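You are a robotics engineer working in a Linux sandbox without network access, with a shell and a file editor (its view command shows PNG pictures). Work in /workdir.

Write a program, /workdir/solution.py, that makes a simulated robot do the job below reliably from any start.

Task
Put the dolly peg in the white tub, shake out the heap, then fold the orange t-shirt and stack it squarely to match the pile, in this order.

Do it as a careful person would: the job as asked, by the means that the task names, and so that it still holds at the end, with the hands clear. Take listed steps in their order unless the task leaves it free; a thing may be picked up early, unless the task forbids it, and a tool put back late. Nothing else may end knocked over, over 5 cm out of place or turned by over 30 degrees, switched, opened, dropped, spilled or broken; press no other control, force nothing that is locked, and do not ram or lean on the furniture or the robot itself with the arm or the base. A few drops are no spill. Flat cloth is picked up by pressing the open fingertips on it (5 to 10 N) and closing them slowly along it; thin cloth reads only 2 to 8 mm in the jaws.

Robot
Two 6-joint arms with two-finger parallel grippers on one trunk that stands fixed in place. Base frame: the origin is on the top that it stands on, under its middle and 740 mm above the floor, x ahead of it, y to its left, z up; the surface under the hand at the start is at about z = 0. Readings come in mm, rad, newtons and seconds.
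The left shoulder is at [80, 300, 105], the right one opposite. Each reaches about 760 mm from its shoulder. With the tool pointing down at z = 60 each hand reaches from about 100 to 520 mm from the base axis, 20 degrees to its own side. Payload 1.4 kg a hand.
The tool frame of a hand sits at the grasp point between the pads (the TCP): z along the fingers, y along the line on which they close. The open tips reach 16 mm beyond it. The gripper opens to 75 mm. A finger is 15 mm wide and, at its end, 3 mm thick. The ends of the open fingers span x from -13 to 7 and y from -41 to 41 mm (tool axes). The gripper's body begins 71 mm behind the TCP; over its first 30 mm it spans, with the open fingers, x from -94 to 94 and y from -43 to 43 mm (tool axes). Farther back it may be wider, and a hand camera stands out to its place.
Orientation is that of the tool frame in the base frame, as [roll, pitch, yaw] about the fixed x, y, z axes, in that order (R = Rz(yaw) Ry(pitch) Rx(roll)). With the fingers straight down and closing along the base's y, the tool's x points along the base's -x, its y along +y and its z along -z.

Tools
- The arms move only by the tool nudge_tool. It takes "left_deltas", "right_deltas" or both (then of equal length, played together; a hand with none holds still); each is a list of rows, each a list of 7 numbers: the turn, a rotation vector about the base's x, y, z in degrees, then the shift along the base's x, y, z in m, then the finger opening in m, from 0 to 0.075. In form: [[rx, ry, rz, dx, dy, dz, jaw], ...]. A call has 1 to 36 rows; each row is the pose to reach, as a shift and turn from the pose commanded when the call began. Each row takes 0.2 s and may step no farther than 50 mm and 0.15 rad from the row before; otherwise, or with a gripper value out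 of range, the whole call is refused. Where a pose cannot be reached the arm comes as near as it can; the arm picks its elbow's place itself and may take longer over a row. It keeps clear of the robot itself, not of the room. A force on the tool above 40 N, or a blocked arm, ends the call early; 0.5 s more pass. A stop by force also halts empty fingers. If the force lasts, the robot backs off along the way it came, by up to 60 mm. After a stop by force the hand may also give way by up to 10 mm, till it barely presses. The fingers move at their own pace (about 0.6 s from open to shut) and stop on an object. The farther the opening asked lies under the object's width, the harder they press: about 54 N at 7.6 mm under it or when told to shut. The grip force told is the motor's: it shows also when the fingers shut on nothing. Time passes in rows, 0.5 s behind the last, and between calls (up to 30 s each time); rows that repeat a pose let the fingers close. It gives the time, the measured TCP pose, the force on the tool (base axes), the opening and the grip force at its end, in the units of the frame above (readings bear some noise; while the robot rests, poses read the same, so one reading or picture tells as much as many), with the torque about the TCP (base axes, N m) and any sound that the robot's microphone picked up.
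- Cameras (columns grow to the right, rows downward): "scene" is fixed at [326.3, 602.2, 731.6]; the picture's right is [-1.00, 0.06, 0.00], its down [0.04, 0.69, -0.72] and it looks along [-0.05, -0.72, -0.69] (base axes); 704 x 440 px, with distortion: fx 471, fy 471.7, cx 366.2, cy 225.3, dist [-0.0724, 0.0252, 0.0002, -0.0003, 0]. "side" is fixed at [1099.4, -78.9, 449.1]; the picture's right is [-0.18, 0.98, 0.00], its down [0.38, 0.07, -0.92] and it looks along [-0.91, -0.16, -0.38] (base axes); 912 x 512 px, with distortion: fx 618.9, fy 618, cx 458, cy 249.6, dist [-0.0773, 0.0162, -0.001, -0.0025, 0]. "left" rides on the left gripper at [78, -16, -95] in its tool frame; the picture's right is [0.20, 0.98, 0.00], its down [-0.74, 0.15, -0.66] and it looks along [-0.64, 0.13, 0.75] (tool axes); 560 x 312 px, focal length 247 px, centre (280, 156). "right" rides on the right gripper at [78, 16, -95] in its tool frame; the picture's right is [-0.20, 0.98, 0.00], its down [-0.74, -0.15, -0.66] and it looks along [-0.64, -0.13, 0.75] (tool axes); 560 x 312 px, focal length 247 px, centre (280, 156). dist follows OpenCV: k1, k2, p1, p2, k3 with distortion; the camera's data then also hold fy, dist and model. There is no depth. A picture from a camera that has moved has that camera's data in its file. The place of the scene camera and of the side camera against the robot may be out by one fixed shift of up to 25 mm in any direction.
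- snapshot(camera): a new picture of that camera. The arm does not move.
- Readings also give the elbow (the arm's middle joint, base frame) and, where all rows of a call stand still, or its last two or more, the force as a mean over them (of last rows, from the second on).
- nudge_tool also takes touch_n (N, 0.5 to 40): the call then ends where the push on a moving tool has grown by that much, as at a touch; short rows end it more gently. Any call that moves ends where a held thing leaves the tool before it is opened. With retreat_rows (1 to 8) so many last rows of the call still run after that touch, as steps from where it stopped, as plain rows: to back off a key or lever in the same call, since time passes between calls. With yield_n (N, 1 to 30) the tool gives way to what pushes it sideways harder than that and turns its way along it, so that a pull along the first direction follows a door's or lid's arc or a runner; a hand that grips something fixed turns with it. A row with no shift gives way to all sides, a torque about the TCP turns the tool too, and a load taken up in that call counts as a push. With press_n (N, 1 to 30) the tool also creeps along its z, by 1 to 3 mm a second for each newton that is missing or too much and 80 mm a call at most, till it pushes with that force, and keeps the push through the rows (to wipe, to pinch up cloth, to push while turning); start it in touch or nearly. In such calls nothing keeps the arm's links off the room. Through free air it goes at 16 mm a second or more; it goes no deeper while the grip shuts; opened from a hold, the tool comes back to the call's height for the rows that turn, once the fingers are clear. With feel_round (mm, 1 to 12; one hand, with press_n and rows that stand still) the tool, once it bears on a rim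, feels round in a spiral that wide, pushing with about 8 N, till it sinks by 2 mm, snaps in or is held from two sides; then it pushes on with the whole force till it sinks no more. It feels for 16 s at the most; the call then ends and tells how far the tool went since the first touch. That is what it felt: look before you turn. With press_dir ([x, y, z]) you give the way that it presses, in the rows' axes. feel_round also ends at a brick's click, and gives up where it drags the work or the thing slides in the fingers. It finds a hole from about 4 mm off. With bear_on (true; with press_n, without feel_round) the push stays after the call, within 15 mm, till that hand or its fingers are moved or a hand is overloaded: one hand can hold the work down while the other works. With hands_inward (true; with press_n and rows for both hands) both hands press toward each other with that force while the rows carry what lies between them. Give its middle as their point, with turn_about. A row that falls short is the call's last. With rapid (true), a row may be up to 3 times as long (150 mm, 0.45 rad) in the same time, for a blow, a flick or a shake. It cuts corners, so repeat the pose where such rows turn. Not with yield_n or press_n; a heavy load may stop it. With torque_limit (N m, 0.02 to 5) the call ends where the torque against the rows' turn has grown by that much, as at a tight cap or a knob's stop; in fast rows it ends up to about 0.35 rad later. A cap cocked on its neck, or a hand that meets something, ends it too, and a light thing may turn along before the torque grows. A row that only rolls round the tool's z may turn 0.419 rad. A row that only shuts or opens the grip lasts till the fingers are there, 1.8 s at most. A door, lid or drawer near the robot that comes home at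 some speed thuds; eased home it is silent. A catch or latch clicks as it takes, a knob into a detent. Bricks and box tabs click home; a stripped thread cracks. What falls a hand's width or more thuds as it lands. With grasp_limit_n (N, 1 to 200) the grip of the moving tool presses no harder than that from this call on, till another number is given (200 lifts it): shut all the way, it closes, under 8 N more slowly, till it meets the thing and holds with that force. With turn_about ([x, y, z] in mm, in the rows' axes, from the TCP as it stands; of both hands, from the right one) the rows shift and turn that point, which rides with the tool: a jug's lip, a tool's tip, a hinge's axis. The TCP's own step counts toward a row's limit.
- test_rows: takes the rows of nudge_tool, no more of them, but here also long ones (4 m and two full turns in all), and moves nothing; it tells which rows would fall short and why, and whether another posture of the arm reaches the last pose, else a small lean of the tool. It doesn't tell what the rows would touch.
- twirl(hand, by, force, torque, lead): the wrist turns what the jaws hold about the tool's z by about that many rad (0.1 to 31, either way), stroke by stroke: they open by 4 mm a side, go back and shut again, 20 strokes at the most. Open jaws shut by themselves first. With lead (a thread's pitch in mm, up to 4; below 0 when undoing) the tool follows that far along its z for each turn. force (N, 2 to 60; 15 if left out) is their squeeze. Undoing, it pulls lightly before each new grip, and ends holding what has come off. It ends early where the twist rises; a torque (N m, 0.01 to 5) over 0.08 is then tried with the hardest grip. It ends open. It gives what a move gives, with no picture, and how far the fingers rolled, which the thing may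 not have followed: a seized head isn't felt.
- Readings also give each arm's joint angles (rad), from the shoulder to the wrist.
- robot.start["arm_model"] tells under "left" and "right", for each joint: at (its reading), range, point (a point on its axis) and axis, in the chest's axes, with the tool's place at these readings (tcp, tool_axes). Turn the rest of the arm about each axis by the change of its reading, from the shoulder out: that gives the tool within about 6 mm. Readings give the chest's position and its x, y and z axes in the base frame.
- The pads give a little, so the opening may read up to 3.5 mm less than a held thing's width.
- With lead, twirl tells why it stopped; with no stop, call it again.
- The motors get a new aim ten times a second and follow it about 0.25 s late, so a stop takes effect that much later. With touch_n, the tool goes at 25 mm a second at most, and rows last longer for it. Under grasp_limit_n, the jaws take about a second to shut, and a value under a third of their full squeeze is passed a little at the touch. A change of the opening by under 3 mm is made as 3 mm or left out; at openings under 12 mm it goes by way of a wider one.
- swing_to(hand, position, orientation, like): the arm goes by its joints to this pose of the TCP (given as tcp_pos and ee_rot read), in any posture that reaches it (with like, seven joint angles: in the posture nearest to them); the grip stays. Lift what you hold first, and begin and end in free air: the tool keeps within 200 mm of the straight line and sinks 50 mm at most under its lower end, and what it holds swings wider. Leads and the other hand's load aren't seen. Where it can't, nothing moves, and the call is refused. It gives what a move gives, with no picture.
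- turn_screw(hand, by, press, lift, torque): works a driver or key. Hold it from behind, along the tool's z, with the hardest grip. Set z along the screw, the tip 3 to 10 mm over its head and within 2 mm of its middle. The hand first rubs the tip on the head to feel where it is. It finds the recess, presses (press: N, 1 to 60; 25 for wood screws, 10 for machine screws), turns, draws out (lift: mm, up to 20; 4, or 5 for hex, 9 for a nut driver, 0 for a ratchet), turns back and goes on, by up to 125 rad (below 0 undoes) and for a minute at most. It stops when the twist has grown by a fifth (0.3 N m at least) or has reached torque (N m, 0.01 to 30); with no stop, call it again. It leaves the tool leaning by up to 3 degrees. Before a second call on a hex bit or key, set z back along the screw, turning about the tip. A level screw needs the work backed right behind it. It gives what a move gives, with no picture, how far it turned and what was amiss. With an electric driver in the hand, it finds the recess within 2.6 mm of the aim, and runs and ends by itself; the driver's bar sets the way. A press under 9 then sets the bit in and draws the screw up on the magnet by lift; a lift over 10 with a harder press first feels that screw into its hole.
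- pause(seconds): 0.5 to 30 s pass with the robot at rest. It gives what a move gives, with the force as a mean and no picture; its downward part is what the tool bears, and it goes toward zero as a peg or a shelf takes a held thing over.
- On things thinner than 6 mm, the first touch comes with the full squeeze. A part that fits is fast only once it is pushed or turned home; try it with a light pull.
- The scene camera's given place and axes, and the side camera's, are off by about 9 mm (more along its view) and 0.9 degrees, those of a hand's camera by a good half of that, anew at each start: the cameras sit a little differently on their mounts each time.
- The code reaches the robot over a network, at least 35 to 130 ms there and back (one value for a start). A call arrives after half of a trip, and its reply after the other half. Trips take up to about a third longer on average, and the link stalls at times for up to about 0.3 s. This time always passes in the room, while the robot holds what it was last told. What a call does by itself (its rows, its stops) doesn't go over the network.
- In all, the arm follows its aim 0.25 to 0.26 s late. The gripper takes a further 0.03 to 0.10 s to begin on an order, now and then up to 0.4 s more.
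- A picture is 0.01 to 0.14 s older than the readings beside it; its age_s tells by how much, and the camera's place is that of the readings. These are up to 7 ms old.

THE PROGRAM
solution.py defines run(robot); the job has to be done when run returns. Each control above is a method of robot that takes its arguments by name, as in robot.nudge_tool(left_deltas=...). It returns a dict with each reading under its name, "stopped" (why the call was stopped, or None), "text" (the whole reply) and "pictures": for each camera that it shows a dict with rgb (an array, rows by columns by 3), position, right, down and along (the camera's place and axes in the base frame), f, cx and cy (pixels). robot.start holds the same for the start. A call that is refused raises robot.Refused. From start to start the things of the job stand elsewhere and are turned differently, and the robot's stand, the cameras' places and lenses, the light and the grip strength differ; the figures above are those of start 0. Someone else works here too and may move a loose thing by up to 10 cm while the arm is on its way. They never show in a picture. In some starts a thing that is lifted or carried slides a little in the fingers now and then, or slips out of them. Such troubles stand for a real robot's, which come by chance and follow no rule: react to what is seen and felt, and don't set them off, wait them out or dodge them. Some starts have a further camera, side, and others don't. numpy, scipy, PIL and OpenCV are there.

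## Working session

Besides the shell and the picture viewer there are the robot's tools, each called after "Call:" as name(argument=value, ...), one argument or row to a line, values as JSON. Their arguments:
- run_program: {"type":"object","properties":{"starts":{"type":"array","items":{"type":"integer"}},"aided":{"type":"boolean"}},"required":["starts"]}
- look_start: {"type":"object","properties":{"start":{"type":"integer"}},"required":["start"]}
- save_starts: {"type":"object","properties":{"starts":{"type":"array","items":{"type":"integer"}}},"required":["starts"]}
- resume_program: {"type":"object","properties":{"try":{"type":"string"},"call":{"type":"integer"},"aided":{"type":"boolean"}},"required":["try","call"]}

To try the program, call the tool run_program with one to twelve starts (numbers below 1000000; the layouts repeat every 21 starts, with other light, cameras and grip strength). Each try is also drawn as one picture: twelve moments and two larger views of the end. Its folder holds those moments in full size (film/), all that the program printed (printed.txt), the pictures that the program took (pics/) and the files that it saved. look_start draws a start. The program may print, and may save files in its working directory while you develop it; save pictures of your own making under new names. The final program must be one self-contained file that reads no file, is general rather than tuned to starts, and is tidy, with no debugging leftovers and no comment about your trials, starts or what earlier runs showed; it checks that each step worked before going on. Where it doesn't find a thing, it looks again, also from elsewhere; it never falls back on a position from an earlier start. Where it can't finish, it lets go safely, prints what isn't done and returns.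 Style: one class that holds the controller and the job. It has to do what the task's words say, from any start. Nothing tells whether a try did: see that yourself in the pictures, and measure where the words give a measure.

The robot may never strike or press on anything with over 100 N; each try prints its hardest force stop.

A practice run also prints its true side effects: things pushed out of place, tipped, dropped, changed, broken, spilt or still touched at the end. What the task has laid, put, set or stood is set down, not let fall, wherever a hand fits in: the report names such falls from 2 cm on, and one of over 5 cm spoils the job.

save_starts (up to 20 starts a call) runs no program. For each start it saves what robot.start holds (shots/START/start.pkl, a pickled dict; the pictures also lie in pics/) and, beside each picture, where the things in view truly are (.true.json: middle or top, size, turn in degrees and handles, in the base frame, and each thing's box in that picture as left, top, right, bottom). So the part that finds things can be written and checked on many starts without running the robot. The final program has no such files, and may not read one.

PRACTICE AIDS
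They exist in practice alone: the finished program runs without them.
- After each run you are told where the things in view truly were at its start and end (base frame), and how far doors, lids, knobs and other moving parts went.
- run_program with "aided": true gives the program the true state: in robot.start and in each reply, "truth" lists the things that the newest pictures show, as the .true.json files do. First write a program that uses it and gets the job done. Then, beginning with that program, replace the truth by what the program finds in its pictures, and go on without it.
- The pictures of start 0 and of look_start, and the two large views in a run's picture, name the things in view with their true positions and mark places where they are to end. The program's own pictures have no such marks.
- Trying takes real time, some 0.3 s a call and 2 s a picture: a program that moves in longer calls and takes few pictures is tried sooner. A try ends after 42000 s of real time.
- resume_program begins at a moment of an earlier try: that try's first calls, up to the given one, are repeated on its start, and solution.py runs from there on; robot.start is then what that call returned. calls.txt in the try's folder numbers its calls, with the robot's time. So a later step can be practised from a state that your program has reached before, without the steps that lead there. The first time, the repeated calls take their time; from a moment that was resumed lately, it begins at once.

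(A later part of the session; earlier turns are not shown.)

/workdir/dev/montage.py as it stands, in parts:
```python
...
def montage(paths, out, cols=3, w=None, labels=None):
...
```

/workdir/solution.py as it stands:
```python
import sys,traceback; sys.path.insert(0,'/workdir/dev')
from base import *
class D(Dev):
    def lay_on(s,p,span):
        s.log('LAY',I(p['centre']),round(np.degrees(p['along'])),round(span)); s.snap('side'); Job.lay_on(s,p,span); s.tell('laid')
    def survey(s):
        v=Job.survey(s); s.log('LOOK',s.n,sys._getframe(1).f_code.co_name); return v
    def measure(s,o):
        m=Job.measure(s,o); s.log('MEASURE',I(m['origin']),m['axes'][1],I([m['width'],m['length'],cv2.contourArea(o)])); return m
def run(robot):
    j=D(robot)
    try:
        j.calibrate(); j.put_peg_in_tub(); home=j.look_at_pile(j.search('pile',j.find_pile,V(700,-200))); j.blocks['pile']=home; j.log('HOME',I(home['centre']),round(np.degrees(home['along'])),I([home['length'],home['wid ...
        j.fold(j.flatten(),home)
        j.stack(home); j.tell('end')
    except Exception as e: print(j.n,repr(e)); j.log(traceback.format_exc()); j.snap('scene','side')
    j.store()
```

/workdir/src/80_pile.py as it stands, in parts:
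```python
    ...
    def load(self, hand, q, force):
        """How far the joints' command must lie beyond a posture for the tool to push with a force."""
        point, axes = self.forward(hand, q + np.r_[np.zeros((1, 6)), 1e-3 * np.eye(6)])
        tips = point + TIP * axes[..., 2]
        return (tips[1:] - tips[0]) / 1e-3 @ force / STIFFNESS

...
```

View /workdir/view/a.png

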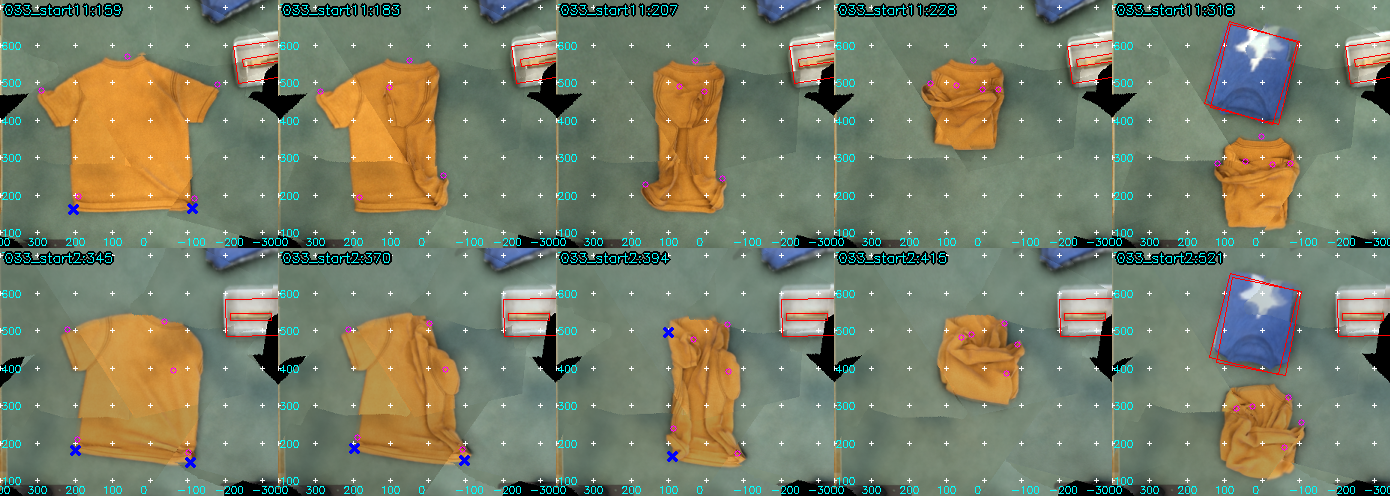

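```bash
cd /workdir; for r in 018 019 020 021 022 024; do echo == $r; ls runs/${r}_start1 | grep -E "png$" | tr '\n' ' '; echo; grep -E "own|after" runs/${r}_start1/log.txt | cut -c1-200; cat runs/${r}_start1/printed.txt | head -8; done; cat dev/show.py dev/montage.py
```

```text
== 018
film.png p155_right.png p156_side.png p159_right.png p160_side.png p167_right.png p168_side.png p171_right.png p172_side.png 
[153] touch_down<wedge t=177/4  |r (260,-95,28) e(0,2,10) F(-1,-4,8) w=35.6
[165] touch_down<wedge t=189/46  |r (350,-94,27) e(0,1,9) F(0,-3,5) w=35.6
== 019
film.png p152_left.png p153_right.png p155_left.png p156_right.png p159_right.png p169_right.png p170_scene.png p171_side.png 
[161] touch_down<pinch t=183/16  |r (463,-129,20) e(-7,-1,12) F(5,3,8) w=30.1
the cloth is not where it was seen
== 020
film.png p152_left.png p153_right.png p155_left.png p156_right.png p159_right.png p170_left.png p171_right.png p173_left.png p174_right.png p177_left.png p188_left.png p189_right.png p191_left.png p192_right.png p194_left.png p195_right.png p206_left.png p207_right.png p209_left.png p210_right.png p211_side.png 
[161] touch_down<pinch t=183/18  |r (472,-127,20) e(0,1,12) F(6,4,10) w=30.1
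[179] touch_down<pinch t=208/142  |l (461,260,16) e(-1,-1,8) F(6,1,10) w=29.9
[197] touch_down<pinch t=236/322  |l (155,179,16) e(0,1,9) F(-2,4,18) w=39.2 |r (178,-18,23) e(1,3,16) F(-2,-2,17) w=40.0
== 021
film.png p215_side.png p217_right.png p218_side.png p220_side.png p222_side.png p224_side.png p225_scene.png p227_side.png p228_scene.png 
[214] touch_down t=271/5  |r (449,-29,40) e(2,0,9) F(1,-4,6) w=64.7
== 022
film.png p214_left.png p220_side.png p222_side.png p223_scene.png p225_right.png p226_side.png p228_right.png p229_side.png p233_side.png p234_scene.png p237_side.png p238_scene.png p240_side.png p241_scene.png p243_side.png p244_scene.png p248_side.png p249_scene.png p251_right.png 
[216] touch_down<pinch t=274/16  |l (362,123,15) e(1,1,8) F(-1,-1,8) w=50.4
== 024
film.png p213_left.png p214_right.png p220_side.png p222_side.png p224_side.png p226_side.png p228_side.png p233_left.png p234_right.png p236_left.png p237_right.png p238_side.png 
[216] touch_down<pinch t=272/26  |l (360,188,18) e(4,0,12) F(-1,0,12) w=45.8 |r (389,8,25) e(3,1,19) F(0,-1,13) w=46.2
    own (359,-46,17) (386,206,11) (403,76,6) (420,72,8) neck (333,15,3) open 0.35 top 47.0 box (519,-49,22) (529,168,25) (386,206,11) (356,-61,11)
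"""show.py z x0,x1 y0,y1 scale files... : rectified views (x up, y left) with truth"""
import sys; sys.path.insert(0,'/workdir/dev')
from base import *
from montage import montage
def disp(im,x=(0,998),y=(-420,418),k=1,truth=None,marks=(),lines=()):
    im=np.nan_to_num(im); im=np.uint8(np.clip(im if im.ndim==3 else np.dstack([im*255]*3),0,255))
    im=im[int((y[0]+420)/2):int((y[1]+420)/2)+1,int(x[0]/2):int(x[1]/2)+1].transpose(1,0,2)[::-1,::-1,::-1]
    im=cv2.resize(im,None,fx=k,fy=k,interpolation=cv2.INTER_CUBIC).copy()
    px=lambda p:(int(((y[1]-p[1])/2+.5)*k),int(((x[1]-p[0])/2+.5)*k))
    for X in range(0,1000,100):
        cv2.putText(im,str(X),(1,px((X,0))[1]+4),0,0.33,(255,255,0),1)
        for Y in range(-400,401,100): cv2.drawMarker(im,px((X,Y)),(255,255,255),0,4,1)
    for Y in range(-400,401,100): cv2.putText(im,str(Y),(px((0,Y))[0]-10,im.shape[0]-3),0,0.33,(255,255,0),1)
    for t in truth or []:
        if 'own_corners' in t:
            for c in t['own_corners']+[t['neck']]: cv2.circle(im,px(c),3,(255,0,255),1)
        elif 'centre' in t and t['centre'][2]>-10:
            R=Job.euler('ZYX',np.radians(t['yaw']),0,0)[:2,:2]; c=np.array([[1,1],[1,-1],[-1,-1],[-1,1]])*np.array(t['size'][:2])/2@R.T+t['centre'][:2]
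            cv2.polylines(im,[np.array([px(p) for p in c])],True,(0,0,255),1)
    for m in marks: cv2.drawMarker(im,px(m),(255,0,0),1,9,2)
    for l in lines: cv2.polylines(im,[np.array([px(p) for p in l])],True,(255,0,0),1)
    return im
def draw(f,z,x,y,k):
    j=offline(f.split('/')[-2]); v=asview(f)
    return disp(j.from_above(v,v['rgb'],z),x,y,k,v['truth'])
if __name__=='__main__':
    a=sys.argv; ims=[draw(f,float(a[1]),eval(a[2]),eval(a[3]),float(a[4])) for f in a[5:]]
    montage(ims,'/workdir/view/a.png',min(len(ims),max(1,1650//ims[0].shape[1])),None,[f[-24:-4] for f in a[5:]])
import sys, cv2, numpy as np
def montage(paths, out, cols=3, w=None, labels=None):
    ims=[]
    for i,p in enumerate(paths):
        im=cv2.imread(p) if isinstance(p,str) else p.copy()
        if im is None: im=np.zeros((100,160,3),np.uint8)
        if w: im=cv2.resize(im,(w,int(im.shape[0]*w/im.shape[1])),interpolation=cv2.INTER_AREA if w<im.shape[1] else cv2.INTER_CUBIC)
        lab=labels[i] if labels else (p[-40:] if isinstance(p,str) else str(i))
        cv2.putText(im,lab,(4,14),0,0.45,(0,0,0),3); cv2.putText(im,lab,(4,14),0,0.45,(255,255,0),1)
        ims.append(im)
    H=max(i.shape[0] for i in ims); W=max(i.shape[1] for i in ims)
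    rows=(len(ims)+cols-1)//cols
    M=np.zeros((rows*H,cols*W,3),np.uint8)
    for i,im in enumerate(ims):
        r,c=divmod(i,cols); M[r*H:r*H+im.shape[0],c*W:c*W+im.shape[1]]=im
    cv2.imwrite(out,M)
if __name__=='__main__':
    montage(sys.argv[4:],sys.argv[1],int(sys.argv[2]),int(sys.argv[3]) or None)
```

```bash
cd /workdir; S=1 python3 dev/sv.py 020_start1:156:4 020_start1:174:4 020_start1:192:4 020_start1:210:4; cp view/a.png view/b.png; python3 -c "
import pickle,json
p=pickle.load(open('runs/033_start11/p159_right.pkl','rb'))
for t in p['truth']: print(t)
"; grep -E "^\[(14[0-9]|15[0-9]|16[0-9]|17[0-9]|18[0-9])\]" runs/033_start11/log.txt | cut -c1-170
```

```text
{'name': 'dolly peg', 'centre': [561.0, -301.0, 13.0], 'size': [17.0, 110.0, 17.0], 'yaw': 8.0, 'tilt': 0, 'foot_top_z': [4.0, 21.0]}
{'name': 'dolly tub', 'top': [557.0, -298.0, 4.0], 'size': [94.0, 134.0], 'yaw': 8.0}
{'name': 'orange t-shirt', 'centre': [374.0, 52.0, 4.0], 'corners': [[183.0, -117.0, 10.0], [489.0, -187.0, 6.0], [474.0, 299.0, 8.0], [178.0, 200.0, 13.0]], 'top_z': 23.0, 'own_corners': [[191.0, -117.0, 16.0], [198.0, 193.0, 14.0], [481.0, 290.0, 13.0], [497.0, -180.0, 5.0]], 'lies_open': 0.91, 'neck': [571.0, 60.0, 2.0]}
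{'name': 'white tub', 'centre': [557.0, -298.0, 23.0], 'size': [100.0, 140.0, 45.0], 'yaw': 8.0, 'tilt': 0, 'foot_top_z': [0.0, 45.0]}
[140] release<spread t=183/1181  |l (175,222,90) e(2,-3,2) F(-1,1,-1) w=44.8 |r (176,-113,90) e(3,2,2) F(0,-1,-1) w=44.8
[141] rise<survey t=184/1183  |l (172,228,173) e(-1,2,3) F(0,2,-2) w=44.8 |r (174,-114,173) e(1,1,3) F(1,0,-2) w=44.8
[142] survey<survey t=187/1185  |l (262,75,222) e(3,0,-3) F(-3,0,-2) w=0.0 |r (443,-8,228) e(3,0,1) F(-5,-2,-3) w=0.0
[145] survey<survey t=189/1187  |l (389,233,311) e(4,3,0) F(-1,-2,-3) w=0.0 |r (334,-212,308) e(-5,1,2) F(1,0,3) w=0.0
[148] survey<survey t=191/1189  |l (335,246,363) e(0,0,2) F(1,1,4) w=0.0 |r (334,-116,333) e(-1,-1,-5) F(1,-1,2) w=0.0
[151] survey<survey t=193/1192  |l (255,75,222) e(-3,-1,-3) F(1,0,2) w=0.0 |r (442,-6,229) e(2,2,3) F(-5,-2,-3) w=0.0
[154] survey<survey t=195/1194  |l (385,232,309) e(0,2,-2) F(-1,-1,-3) w=0.0 |r (333,-213,306) e(-5,1,1) F(0,1,3) w=0.0
[157] survey<survey t=197/1196  |l (333,246,361) e(-1,0,1) F(2,0,3) w=0.0 |r (334,-116,332) e(0,0,-6) F(1,0,2) w=0.0
[160] pinch<fold_side t=202/1200  |r (464,-161,75) e(-2,-2,4) F(-7,-2,-1) w=75.0 |l (247,-88,65) e(-4,-1,-4) F(0,-1,2) w=75.0
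[163] pinch<fold_side t=203/1202  |r (466,-163,41) e(1,-1,-10) F(8,2,1) w=30.4 |l (251,-88,49) e(0,-1,0) F(1,0,2) w=30.8
[164] touch_down<pinch t=205/1214  |r (464,-164,19) e(-1,-2,11) F(4,2,9) w=30.4 |l (255,-96,22) e(4,-9,16) F(0,1,9) w=27.8
[165] press<pinch t=207/1227  |r (463,-164,18) e(-1,-2,12) F(4,1,12) w=30.4 |l (256,-98,22) e(4,-10,17) F(1,1,8) w=31.0
[166] pinch<fold_side t=214/1306  |r (464,-162,18) e(-1,-1,12) F(1,1,8) w=2.4 |l (258,-100,22) e(7,-13,17) F(0,0,7) w=2.0
[167] pinch<fold_side t=215/1317  |r (465,-163,53) e(0,-1,12) F(-4,0,0) w=2.4 |l (253,-88,36) e(1,-1,-3) F(2,-1,-2) w=2.0
[168] turn_over<fold_side t=220/1366  |r (449,80,40) e(4,5,11) F(-1,1,2) w=2.4 |l (242,18,29) e(0,-2,3) F(0,-3,1) w=2.0
[170] fold_side<attempt t=220/1379  |r (447,93,33) e(2,-1,5) F(-4,-6,-1) w=2.4
[172] release<fold_side t=227/1443  |l (244,17,30) e(2,-3,4) F(0,-2,1) w=24.6 |r (448,100,27) e(3,6,-2) F(4,4,4) w=24.6
[173] release<fold_side t=229/1458  |l (243,49,100) e(3,-6,10) F(-1,-1,0) w=24.8 |r (445,134,96) e(3,5,3) F(1,2,1) w=24.6
[174] rise<survey t=230/1465  |l (241,55,177) e(1,-1,7) F(0,0,-2) w=24.8 |r (449,132,169) e(6,3,-1) F(2,2,0) w=24.6
[175] survey<survey t=233/1467  |l (257,77,224) e(-2,2,-1) F(-3,0,-3) w=0.0 |r (443,-8,223) e(3,-1,-4) F(5,2,2) w=0.0
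[178] survey<survey t=235/1469  |l (385,233,308) e(0,3,-3) F(-1,0,-3) w=0.0 |r (334,-213,306) e(-5,0,1) F(2,0,2) w=0.0
[181] survey<survey t=237/1472  |l (334,247,362) e(-1,1,1) F(1,0,3) w=0.0 |r (333,-117,331) e(-1,-1,-7) F(-2,-1,-1) w=0.0
[184] pinch<fold_side t=242/1477  |l (450,277,68) e(1,0,-3) F(1,0,3) w=75.0 |r (228,181,65) e(-4,2,-4) F(0,1,1) w=75.0
[187] pinch<fold_side t=243/1479  |l (452,276,49) e(1,0,-2) F(3,0,1) w=30.4 |r (227,178,50) e(-5,-2,1) F(-3,-5,-1) w=30.0
[188] touch_down<pinch t=245/1490  |l (450,276,18) e(-1,0,10) F(2,0,9) w=30.4 |r (236,189,25) e(4,9,20) F(1,1,10) w=30.2
[189] press<pinch t=246/1499  |l (451,276,18) e(-1,0,11) F(3,0,11) w=30.4 |r (236,190,25) e(4,10,22) F(2,0,10) w=30.2
```

View /workdir/view/b.png

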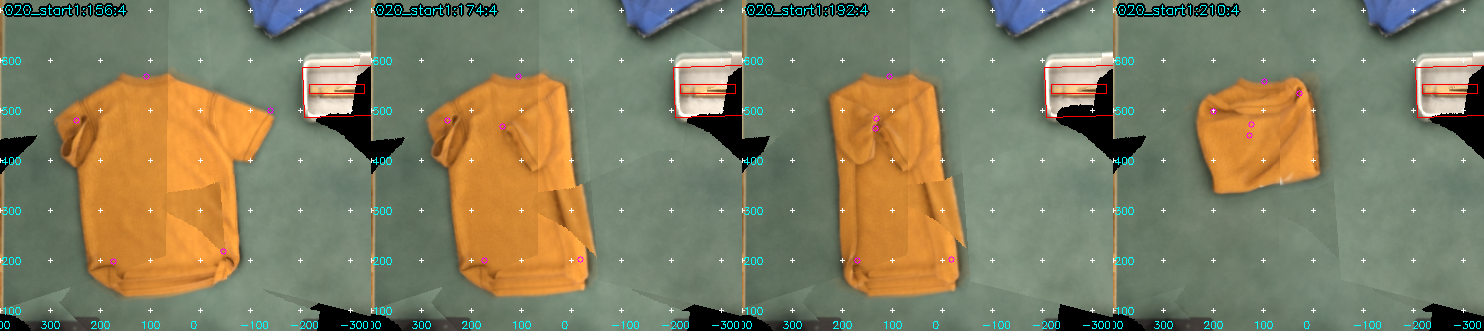

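```bash
cd /workdir; for r in runs/033_* runs/028_*; do echo $r $(date -r $(ls -tr $r/st*.pkl | head -1) +%T) $(date -r $(ls -tr $r/st*.pkl | tail -1) +%T) $(grep -oE "t=[0-9]+/[0-9]+" $r/log.txt | tail -1); done; which gcc g++ cc; grep -E "^\[(7[6-9]|8[0-9]|9[0-9]|1[0-3][0-9])\]" runs/033_start11/log.txt | cut -c1-150 | grep -v survey
```

```text
runs/033_start0 06:40:19 07:23:35 t=420/2594
runs/033_start1 06:41:00 07:37:52 t=587/3412
runs/033_start11 06:40:20 07:37:44 t=589/3444
runs/033_start13 06:40:20 07:25:32 t=460/2711
runs/033_start17 06:40:17 07:37:39 t=615/3441
runs/033_start2 06:40:59 08:17:57 t=844/5817
runs/033_start4 06:40:21 07:40:20 t=593/3599
runs/033_start5 06:41:03 07:53:03 t=906/4319
runs/033_start7 06:40:21 07:40:50 t=602/3626
runs/033_start9 06:41:03 07:38:50 t=723/3466
runs/028_start0 03:26:09 03:26:29 t=20/20
runs/028_start2 03:26:37 03:27:02 t=20/25
runs/028_start21 03:26:06 03:26:27 t=22/21
runs/028_start23 03:26:32 03:26:58 t=21/26
runs/028_start30 03:26:10 03:26:31 t=21/21
runs/028_start42 03:26:10 03:26:32 t=22/22
runs/028_start44 03:26:10 03:26:30 t=21/21
runs/028_start51 03:26:38 03:27:03 t=21/26
runs/028_start63 03:26:07 03:26:27 t=20/21
runs/028_start65 03:26:38 03:27:03 t=21/27
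runs/028_start72 03:26:32 03:26:56 t=20/25
runs/028_start9 03:26:38 03:27:01 t=20/25
[77] take_heap<flatten t=74/109  |r (227,-370,339) e(-6,3,3) F(1,2,-3) w=0.0
[78] pinch<take_heap t=80/125  |l (317,-154,71) e(-6,1,0) F(-2,6,-1) w=74.8
[80] pinch<take_heap t=82/153  |l (329,-153,61) e(-1,0,10) F(-2,3,0) w=40.0
[81] touch_down<pinch t=83/196  |l (331,-156,27) e(1,-2,19) F(0,-6,8) w=40.0
[82] press<pinch t=84/216  |l (331,-156,26) e(2,-2,21) F(0,-6,8) w=40.0
[83] pinch<take_heap t=87/324  |l (335,-158,24) e(5,-5,18) F(-1,1,2) w=2.8
[84] pinch<take_heap t=88/359  |l (335,-158,58) e(5,-5,17) F(-2,2,-1) w=2.8
[85] take_heap<flatten t=90/408  |l (375,29,60) e(1,0,-5) F(3,-3,1) w=2.8
[86] take_heap<flatten t=92/446  |r (343,-214,302) e(4,-1,-3) F(0,-1,1) w=0.0
[88] pinch<take_heap t=96/487  |r (213,-219,70) e(3,1,-1) F(1,0,2) w=75.0
[90] pinch<take_heap t=97/503  |r (213,-220,50) e(2,1,-1) F(1,0,1) w=39.6
[91] touch_down<pinch t=98/518  |r (208,-223,18) e(-2,-2,10) F(-3,0,17) w=39.2
[92] press<pinch t=99/526  |r (208,-223,20) e(-2,-2,5) F(0,0,2) w=39.6
[93] pinch<take_heap t=102/556  |r (210,-224,20) e(-1,-3,6) F(-1,0,1) w=3.0
[94] pinch<take_heap t=103/565  |r (214,-221,42) e(4,0,1) F(0,0,-2) w=3.0
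[95] hang<shake_out t=106/595  |l (307,216,438) e(-12,4,5) F(-2,0,-3) w=2.6 |r (323,-105,432) e(2,0,-1) F(-1,-1,-3) w=2.8
[96] stretch<hang t=106/602  |l (312,228,435) e(-7,3,2) F(0,-1,-4) w=2.6 |r (323,-117,429) e(2,1,-5) F(0,1,4) w=2.8
[97] stretch<hang t=107/608  |l (312,240,434) e(-7,2,0) F(0,-2,-4) w=2.6 |r (319,-129,430) e(-2,2,-3) F(1,2,4) w=2.8
[98] stretch<hang t=108/617  |l (314,251,429) e(-5,0,-4) F(1,-2,2) w=2.6 |r (321,-143,429) e(-1,0,-4) F(1,1,4) w=2.8
[99] stretch<hang t=109/624  |l (320,266,430) e(1,2,-4) F(0,-2,-5) w=2.6 |r (321,-155,429) e(-1,2,-4) F(1,2,2) w=2.8
[100] stretch<hang t=110/630  |l (321,279,430) e(2,2,-4) F(0,-4,-5) w=2.6 |r (318,-169,431) e(-3,1,-2) F(0,1,-3) w=2.8
[101] stretch<hang t=111/639  |l (315,288,433) e(-4,-2,0) F(0,-2,2) w=2.6 |r (318,-181,432) e(-4,2,-1) F(1,1,4) w=2.8
[102] stretch<hang t=112/646  |l (321,302,429) e(2,-1,-4) F(0,-4,-4) w=2.6 |r (317,-193,433) e(-4,3,-1) F(-2,2,-5) w=2.8
[103] stretch<hang t=113/655  |l (313,308,434) e(-6,-8,0) F(0,-3,3) w=2.6 |r (317,-203,432) e(-4,6,-2) F(1,2,4) w=2.8
[104] stretch<hang t=114/663  |l (319,318,431) e(0,-11,-3) F(1,-6,-3) w=2.6 |r (320,-210,429) e(-2,12,-4) F(-1,6,-6) w=2.8
[105] shake<hang t=116/682  |l (319,320,430) e(1,-9,-4) F(-1,-1,-3) w=2.6 |r (323,-210,429) e(1,12,-4) F(0,4,-5) w=2.8
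[106] unwind<shake_out t=118/702  |l (379,130,490) e(3,-2,-5) F(-1,1,-5) w=2.6 |r (352,-119,106) e(0,4,-3) F(2,1,1) w=2.8
[107] unwind<shake_out t=121/731  |l (377,130,487) e(2,-2,-7) F(1,-2,2) w=2.6 |r (350,-122,111) e(-1,1,2) F(-4,-1,-1) w=2.8
[108] unwind<shake_out t=123/754  |r (369,-72,497) e(-6,0,3) F(-1,-1,-6) w=2.8 |l (354,181,107) e(3,-2,-2) F(0,0,2) w=2.6
[109] unwind<shake_out t=126/782  |r (374,-68,488) e(-1,4,-6) F(-4,0,-6) w=2.8 |l (349,183,110) e(-3,0,1) F(-5,0,-2) w=2.6
[110] shake_out<flatten t=128/798  |l (304,315,442) e(-13,-2,8) F(-2,-4,-2) w=2.6 |r (313,-207,431) e(-6,5,-2) F(-1,3,2) w=2.8
[111] shake<shake_out t=131/817  |l (322,313,429) e(5,-4,-4) F(0,1,-5) w=2.6 |r (322,-202,429) e(3,9,-5) F(-1,3,-5) w=2.8
[112] shake_out<flatten t=136/866  |l (220,277,23) e(4,-7,3) F(1,0,2) w=2.6 |r (219,-246,21) e(3,8,1) F(2,0,1) w=2.8
[113] release<shake_out t=138/883  |l (219,284,21) e(3,0,1) F(0,1,2) w=44.6 |r (207,-248,21) e(-9,6,1) F(0,0,4) w=44.4
[114] release<shake_out t=139/891  |l (220,284,87) e(4,0,1) F(0,0,-1) w=44.6 |r (218,-248,86) e(2,6,1) F(0,1,-1) w=44.8
[125] pinch<take_corners t=152/904  |l (456,196,67) e(1,1,-3) F(1,0,0) w=75.0 |r (504,-91,66) e(-3,-3,-4) F(-4,-1,-1) w=74.8
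[128] pinch<take_corners t=154/906  |l (456,198,52) e(2,0,1) F(0,0,1) w=35.6 |r (506,-92,52) e(-1,-3,2) F(-3,-2,0) w=36.2
[129] touch_down<pinch t=156/916  |l (452,199,18) e(-1,1,10) F(2,-1,11) w=35.6 |r (509,-89,21) e(2,-1,13) F(6,1,7) w=36.4
[130] press<pinch t=156/923  |l (452,199,18) e(-1,1,12) F(1,-1,12) w=35.6 |r (509,-89,21) e(2,-1,17) F(6,1,8) w=36.4
[131] pinch<take_corners t=164/1011  |l (459,197,18) e(6,-1,12) F(0,0,10) w=3.0 |r (512,-89,21) e(4,0,16) F(-2,0,4) w=3.2
[132] pinch<take_corners t=165/1021  |l (456,198,38) e(3,0,-3) F(1,-1,-1) w=3.0 |r (514,-88,46) e(6,1,5) F(-6,-2,-1) w=3.2
[133] hang<spread t=167/1049  |l (306,193,473) e(-12,5,11) F(0,3,-3) w=2.8 |r (307,-92,474) e(-15,-10,12) F(-1,-1,4) w=2.8
[134] stretch<hang t=169/1059  |l (312,202,465) e(-7,1,2) F(1,-2,4) w=2.8 |r (311,-99,462) e(-11,-4,0) F(0,2,2) w=2.8
[135] stretch<hang t=169/1066  |l (314,213,461) e(-4,-1,-1) F(1,-1,-3) w=2.8 |r (317,-107,458) e(-5,1,-3) F(0,3,2) w=2.8
[136] stretch<hang t=170/1075  |l (311,219,466) e(-8,-8,3) F(0,-5,0) w=2.8 |r (318,-112,456) e(-4,9,-6) F(0,4,2) w=2.8
[137] shake<hang t=173/1101  |l (321,218,458) e(2,-9,-4) F(-1,-3,-5) w=2.8 |r (322,-113,460) e(0,8,-2) F(-2,4,-6) w=2.8
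[138] spread<flatten t=180/1166  |l (178,217,26) e(5,-9,3) F(1,0,2) w=2.8 |r (179,-105,29) e(6,10,5) F(3,2,2) w=2.8
[139] release<spread t=182/1177  |l (179,220,24) e(6,-6,1) F(1,0,1) w=44.8 |r (179,-107,27) e(6,7,3) F(2,1,3) w=44.8which: no gcc in (/usr/local/sbin:/usr/local/bin:/usr/sbin:/usr/bin:/sbin:/bin)
which: no g++ in (/usr/local/sbin:/usr/local/bin:/usr/sbin:/usr/bin:/sbin:/bin)
which: no cc in (/usr/local/sbin:/usr/local/bin:/usr/sbin:/usr/bin:/sbin:/bin)
```

```bash
cd /workdir; python3 - <<'E'
import sys; sys.path.insert(0,'dev')
from montage import montage
import glob
fs=sorted(glob.glob('runs/033_start11/p1[5-9]*png'))
print(fs)
montage(['runs/033_start11/p159_right.png','runs/033_start11/p158_left.png','runs/033_start11/p152_left.png','runs/033_start11/p153_right.png','runs/033_start11/p161_right.png','runs/033_start11/p162_left.png'],'view/a.png',3,None)
E
```

```text
['runs/033_start11/p150_right.png', 'runs/033_start11/p152_left.png', 'runs/033_start11/p153_right.png', 'runs/033_start11/p155_left.png', 'runs/033_start11/p156_right.png', 'runs/033_start11/p158_left.png', 'runs/033_start11/p159_right.png', 'runs/033_start11/p161_right.png', 'runs/033_start11/p162_left.png', 'runs/033_start11/p169_right.png', 'runs/033_start11/p171_right.png', 'runs/033_start11/p176_left.png', 'runs/033_start11/p177_right.png', 'runs/033_start11/p179_left.png', 'runs/033_start11/p180_right.png', 'runs/033_start11/p182_left.png', 'runs/033_start11/p183_right.png', 'runs/033_start11/p185_left.png', 'runs/033_start11/p186_right.png', 'runs/033_start11/p193_left.png', 'runs/033_start11/p195_left.png']
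```

View /workdir/view/a.png

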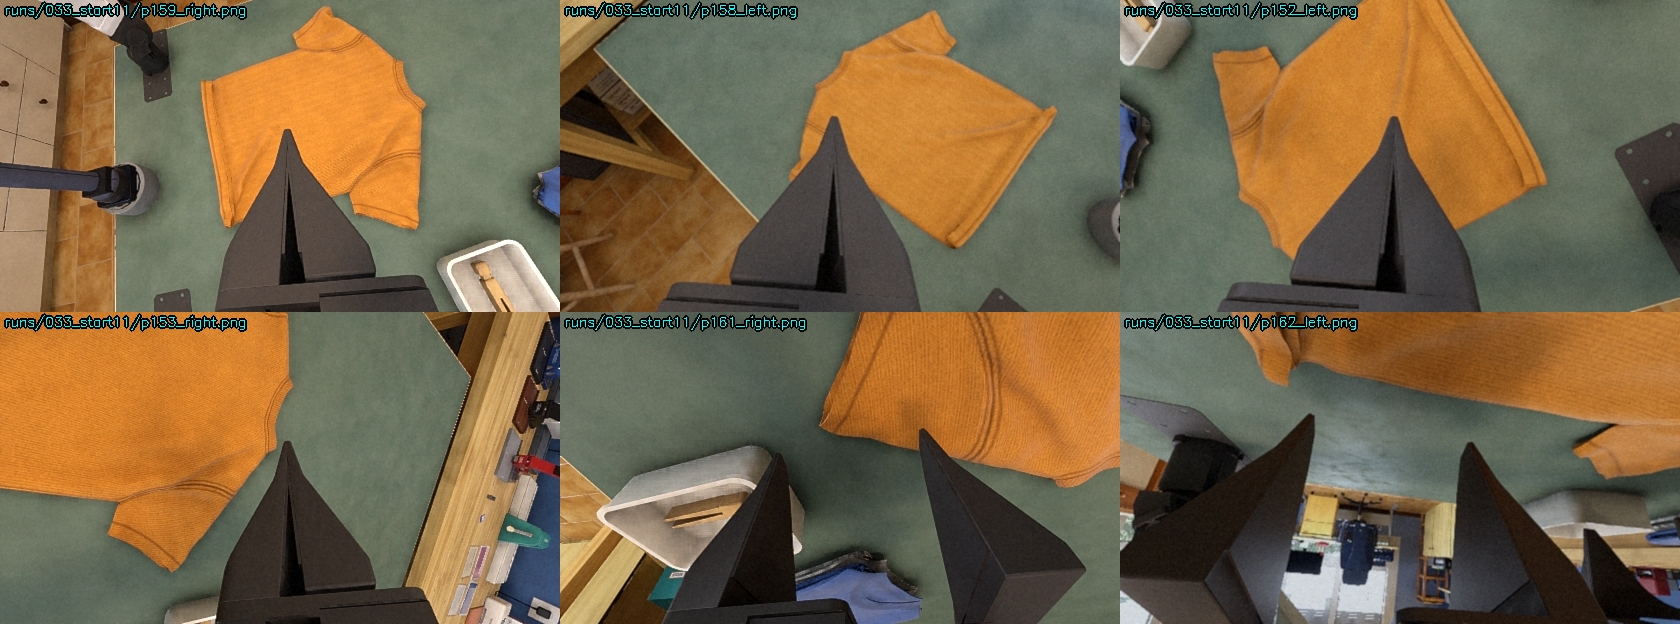

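```bash
cd /workdir; grep -E "^\[(19[0-9]|2[0-4][0-9]|31[0-9]|3[2-4][0-9])\]|STROKE|TRUE" runs/033_start11/log.txt | cut -c1-170 | grep -v "survey<survey" | head -90; cat dev/mock.py
```

```text
[190] pinch<fold_side t=254/1586  |l (453,273,18) e(1,-3,11) F(2,-1,10) w=3.0 |r (238,194,25) e(5,14,21) F(1,1,8) w=1.8
[191] pinch<fold_side t=254/1597  |l (448,274,33) e(-4,-2,-8) F(-1,1,-2) w=3.0 |r (234,182,30) e(2,2,-8) F(0,1,-2) w=1.8
[192] turn_over<fold_side t=258/1642  |l (456,60,28) e(-4,4,-1) F(5,-4,3) w=3.0 |r (235,96,28) e(1,7,3) F(1,1,2) w=1.8
[194] fold_side<attempt t=259/1661  |l (459,39,28) e(-2,12,-1) F(5,-2,3) w=3.0
[196] release<fold_side t=262/1700  |l (460,26,26) e(0,0,-3) F(6,-3,3) w=25.0 |r (240,96,29) e(6,8,4) F(1,1,2) w=24.6
[197] release<fold_side t=264/1713  |l (460,-8,84) e(-3,1,-10) F(1,0,-2) w=25.0 |r (236,58,93) e(0,5,3) F(-1,1,-2) w=24.8
[198] rise<survey t=265/1719  |l (465,-11,174) e(2,-3,4) F(0,0,1) w=25.0 |r (238,60,181) e(2,7,11) F(0,0,0) w=24.8
[208] pinch<take_corners t=276/1730  |l (204,142,70) e(1,-2,1) F(1,-1,2) w=75.0 |r (188,-29,65) e(1,0,-4) F(1,1,1) w=74.6
[211] pinch<take_corners t=278/1737  |l (207,144,48) e(2,0,-1) F(0,0,2) w=32.0 |r (186,-14,49) e(1,1,0) F(0,1,2) w=32.0
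[212] touch_down<pinch t=279/1752  |l (205,143,18) e(0,-1,12) F(-3,4,20) w=32.0 |r (189,2,26) e(3,17,20) F(-1,-4,14) w=32.0
[213] press<pinch t=280/1760  |l (206,142,19) e(1,-2,9) F(-2,2,5) w=32.0 |r (189,1,27) e(3,16,14) F(0,-1,1) w=32.0
[214] pinch<take_corners t=287/1852  |l (209,142,20) e(4,-2,9) F(1,0,1) w=2.8 |r (186,-5,26) e(1,11,13) F(0,0,2) w=4.4
[215] pinch<take_corners t=288/1861  |l (209,142,42) e(4,-2,3) F(-1,0,-2) w=2.8 |r (184,-10,39) e(-2,5,0) F(0,0,-2) w=4.2
[216] turn_over<fold_hem t=293/1916  |l (448,132,31) e(0,-2,3) F(-4,0,0) w=2.8 |r (452,-22,34) e(-2,4,6) F(-6,-1,1) w=4.2
[217] release<fold_hem t=300/2006  |l (454,132,32) e(5,-2,4) F(-3,0,1) w=24.4 |r (458,-20,35) e(4,6,8) F(-4,-2,0) w=24.8
[218] release<fold_hem t=301/2021  |l (481,133,96) e(-2,0,3) F(-5,0,-2) w=24.4 |r (487,-26,98) e(-2,1,6) F(-8,-2,-2) w=24.8
[219] rise<survey t=302/2025  |l (486,132,169) e(2,-1,-1) F(1,0,-1) w=24.4 |r (491,-24,172) e(2,3,2) F(0,1,-2) w=24.8
[229] pinch<take_corners t=314/2043  |l (352,116,65) e(-1,0,-3) F(0,0,0) w=74.6 |r (346,-16,64) e(0,1,-4) F(0,0,2) w=75.0
[232] pinch<take_corners t=315/2055  |l (353,120,47) e(1,0,-1) F(0,0,2) w=45.8 |r (350,-13,48) e(2,0,0) F(-1,0,2) w=45.6
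[233] touch_down<pinch t=317/2076  |l (358,116,20) e(6,-4,15) F(-2,2,10) w=45.6 |r (358,-7,24) e(10,7,19) F(-1,-2,8) w=45.4
[234] press<pinch t=317/2089  |l (359,116,21) e(7,-4,12) F(-3,1,5) w=45.6 |r (358,-6,24) e(10,7,17) F(-2,-2,6) w=45.4
[235] pinch<take_corners t=325/2231  |l (363,115,22) e(11,-5,13) F(-1,-1,4) w=7.8 |r (362,-4,25) e(14,9,18) F(0,-2,6) w=6.8
[236] pinch<take_corners t=326/2246  |l (357,118,37) e(5,-2,-1) F(1,-1,-3) w=7.6 |r (355,-10,36) e(6,4,-2) F(1,-1,-1) w=6.8
[237] draw_near<attempt t=328/2290  |l (143,72,28) e(2,-5,5) F(1,-1,2) w=7.6 |r (148,-49,31) e(7,8,8) F(3,0,3) w=6.8
[238] release<draw_near t=335/2363  |l (143,72,27) e(2,-5,4) F(1,0,1) w=39.6 |r (146,-49,29) e(6,8,6) F(0,1,2) w=39.4
[239] release<draw_near t=336/2376  |l (130,72,94) e(4,-5,6) F(0,0,-2) w=39.6 |r (130,-53,91) e(4,4,3) F(0,-1,-1) w=39.6
[240] rise<survey t=337/2379  |l (132,70,174) e(6,-7,4) F(-1,1,-1) w=39.6 |r (130,-49,174) e(5,8,4) F(1,-2,-2) w=39.6
STROKE right pile (770,-215) 120 (223,185) at (735,-155) by (-103,104) heading 12
TRUE  blue (693,-120) 34 white (705,-118) 31 orange (141,-64,24) (345,-77,12) (337,102,5) (135,87,21) neck (358,2,2)
STROKE right pile (684,-116) 126 (221,182) at (681,-71) by (-107,83) heading 20
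TRUE  blue (605,-49) 41 white (617,-47) 38 orange (141,-64,24) (345,-77,12) (337,102,5) (135,87,21) neck (358,2,2)
STROKE right pile (594,-45) 133 (221,183) at (664,-38) by (-84,110) heading 23
TRUE  blue (536,32) 50 white (547,34) 47 orange (141,-64,24) (345,-77,12) (337,102,5) (135,87,21) neck (358,2,2)
STROKE right pile (523,33) 143 (225,175) at (436,35) by (9,-86) heading 42
TRUE  blue (541,-23) 70 white (548,-19) 67 orange (141,-64,24) (345,-77,12) (337,102,5) (135,87,21) neck (358,2,2)
STROKE right pile (530,-23) 160 (222,186) at (586,11) by (-36,56) heading 31
TRUE  blue (522,20) 76 white (527,30) 73 orange (141,-64,24) (345,-77,12) (337,102,5) (135,87,21) neck (358,2,2)
[319] pinch<take_corners t=441/2515  |l (133,75,70) e(0,-2,3) F(0,-3,1) w=74.8 |r (132,-45,71) e(0,1,4) F(1,0,1) w=75.0
[322] pinch<take_corners t=442/2521  |l (142,74,44) e(0,0,-2) F(-1,-1,1) w=46.2 |r (138,-44,46) e(-1,1,-2) F(-3,-2,-2) w=45.6
[323] touch_down<pinch t=444/2543  |l (151,57,21) e(10,-17,17) F(-2,3,9) w=46.2 |r (146,-23,25) e(7,22,20) F(-2,-3,13) w=45.6
[324] press<pinch t=445/2559  |l (151,58,21) e(10,-16,15) F(-1,-1,4) w=46.2 |r (145,-26,27) e(6,19,16) F(0,2,0) w=45.6
[325] pinch<take_corners t=452/2714  |l (156,58,22) e(14,-16,17) F(0,-1,4) w=6.8 |r (147,-27,28) e(8,18,18) F(-1,0,1) w=8.8
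[326] pinch<take_corners t=453/2728  |l (149,68,43) e(8,-6,6) F(0,-1,-2) w=6.8 |r (143,-35,44) e(5,10,6) F(0,1,-1) w=8.6
[328] lay_on<lay_on t=462/2892  |l (608,47,82) e(-3,-5,9) F(-8,2,-2) w=6.6 |r (588,-57,84) e(0,10,10) F(-8,-1,-1) w=8.6
[329] settle<lay_on t=463/2912  |l (610,49,78) e(0,-3,6) F(-2,0,1) w=6.6 |r (591,-57,74) e(3,9,0) F(-4,1,3) w=8.6
[330] release<lay_on t=464/2947  |l (612,55,77) e(1,3,4) F(-2,0,0) w=34.4 |r (593,-62,70) e(5,5,-4) F(-6,-2,-2) w=34.6
[331] release<lay_on t=466/2984  |l (639,62,124) e(1,1,-14) F(7,-2,0) w=34.4 |r (617,-84,137) e(8,3,-1) F(2,1,-2) w=34.6
TRUE laid blue (522,20) 76 white (527,30) 73 orange (623,-88,70) (659,69,54) (449,111,47) (391,-25,36) neck (412,27,43)
[334] rise<survey t=467/3000  |l (640,61,155) e(2,0,-15) F(0,1,-3) w=34.4 |r (612,-83,170) e(3,4,0) F(2,0,0) w=34.6
[344] search<look_at_pile t=476/3010  |r (560,-18,221) e(1,4,0) F(-5,-3,-3) w=0.0
[346] search<look_at_pile t=478/3012  |r (427,-26,188) e(1,1,-9) F(5,2,1) w=0.0
STROKE left pile (527,11) 169 (275,199) at (378,111) by (126,-15) heading -29
[348] stroke<stroke t=482/3017  |r (226,-369,335) e(-7,4,-1) F(1,1,2) w=0.0
[349] stroke<stroke t=484/3019  |l (364,115,46) e(-6,0,-8) F(0,1,1) w=0.0
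TRUE  orange (646,-156,69) (731,-19,53) (544,90,47) (445,-21,36) neck (482,22,43)
STROKE left pile (583,-33) 151 (269,196) at (464,87) by (119,-43) heading -28
TRUE  orange (650,-231,56) (779,-151,43) (660,34,53) (516,-27,60) neck (567,-3,59)
STROKE right pile (631,-93) 126 (267,200) at (479,-101) by (112,58) heading 26
TRUE  white (567,4) 67 blue (714,-59) 16 orange (679,-210,56) (826,-174,41) (769,40,41) (613,25,50) neck (669,34,46)
STROKE left pile (701,-77) 107 (253,187) at (639,66) by (16,-99) heading -24
TRUE  orange (727,-246,49) (867,-186,35) (764,17,43) (612,-59,42) neck (674,-26,43)
STROKE right pile (726,-109) 118 (257,190) at (659,33) by (48,-117) heading -5
TRUE  white (575,3) 64 blue (788,-195) 35 orange (805,-352,41) (933,-269,35) (800,-86,29) (658,-189,17) neck (714,-136,22)
TRUE end white (575,3) 64 blue (788,-195) 35 orange (805,-352,41) (933,-269,35) (800,-86,29) (658,-189,17) neck (714,-136,22)
"""kinematic stand-in for the robot: checks row limits and reach"""
import sys,os,pickle,runpy,json,glob
sys.path.insert(0,'/workdir/dev')
from base import *
class Refused(Exception): pass
class Mock:
    Refused=Refused
    def __init__(s,k,state=None):
        s.start=P(f'/workdir/shots/{k}/start.pkl'); s.t=0; s.state=state
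        s.truth=json.load(open(f'/workdir/shots/{k}/pics/000_scene.true.json'))['things']; s.start['truth']=s.truth
        s.q={h:np.delete(np.array(s.start[h+'_joint angles']),2) for h in HANDS}; s.jaw={h:75. for h in HANDS}
        if state:
            d=P(f'/workdir/runs/{state[0]}/st{state[1]:03d}.pkl'); s.q,s.jaw=dict(d['command']),dict(d['jaw']); s.start.update(s.reply())
    def reply(s):
        r={'stopped':None,'text':'left_','time_s':round(s.t,1),'truth':s.truth}
        for h in HANDS: r.update({h+'_contact_force':[0,0,0],h+'_wrist_torque':[0,0,0],h+'_grip_width':max(s.jaw[h],4),h+'_joint angles':list(np.insert(s.q[h],2,0))})
        return r
    def nudge_tool(s,left_deltas=None,right_deltas=None,rapid=False,**kw):
        k=3 if rapid else 1
        for h,rows in (('left',left_deltas),('right',right_deltas)):
            if rows is None: continue
            assert 1<=len(rows)<=36; a=p0,R0=Job.forward(h,s.q[h])
            for i,w in enumerate(rows):
                b=(p0+1000*np.array(w[3:6]),Rotation.from_rotvec(w[:3],degrees=True).as_matrix()@R0)
                assert np.linalg.norm(a[0]-b[0])<=50*k and Rotation.from_matrix(a[1]@b[1].T).magnitude()<=0.15*k and 0<=w[6]<=0.075,(h,i,w)
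                q,m=Job.inverse(h,*b); assert m>-0.16,(h,i,b[0],q); a=b; assert 'rapid' not in kw
                low=min((b[0][2]+b[1][2]@BODY.T).min(),b[0][2]+20)
                if low<3: print('low',h,I(b[0]),round(low),file=sys.stderr)
            s.q[h]=q; s.jaw[h]=1000*rows[-1][6]; n=len(rows)
        s.t+=0.2*n+0.5
        return s.reply()
    def pause(s,seconds): s.t+=seconds; return s.reply()
    def snapshot(s,camera):
        pic=s.start['pictures'].get(camera,s.start['pictures']['left'])
        if s.state and camera in HANDS:
            f=[f for f in sorted(glob.glob(f'/workdir/runs/{s.state[0]}/p*_{camera}.pkl')) if abs(P(f)['reading'][camera]-s.q[camera]).max()<0.08 and int(f.split('/')[-1][1:4])<=s.state[1]]
            if f: pic=P(f[-1])
        return {'pictures':{camera:pic},'truth':s.truth,'stopped':None,'text':''}
if __name__=='__main__':
    state=(sys.argv[2],int(sys.argv[3])) if len(sys.argv)>3 else None
    for k in sys.argv[1].split(','):
        d=f'/tmp/mock_start{k}'; os.makedirs(d,exist_ok=True); os.chdir(d)
        m=Mock(int(k)%21,state); runpy.run_path('/workdir/solution.py')['run'](m); print('mock ok',k,round(m.t),'s',file=sys.stderr)
```

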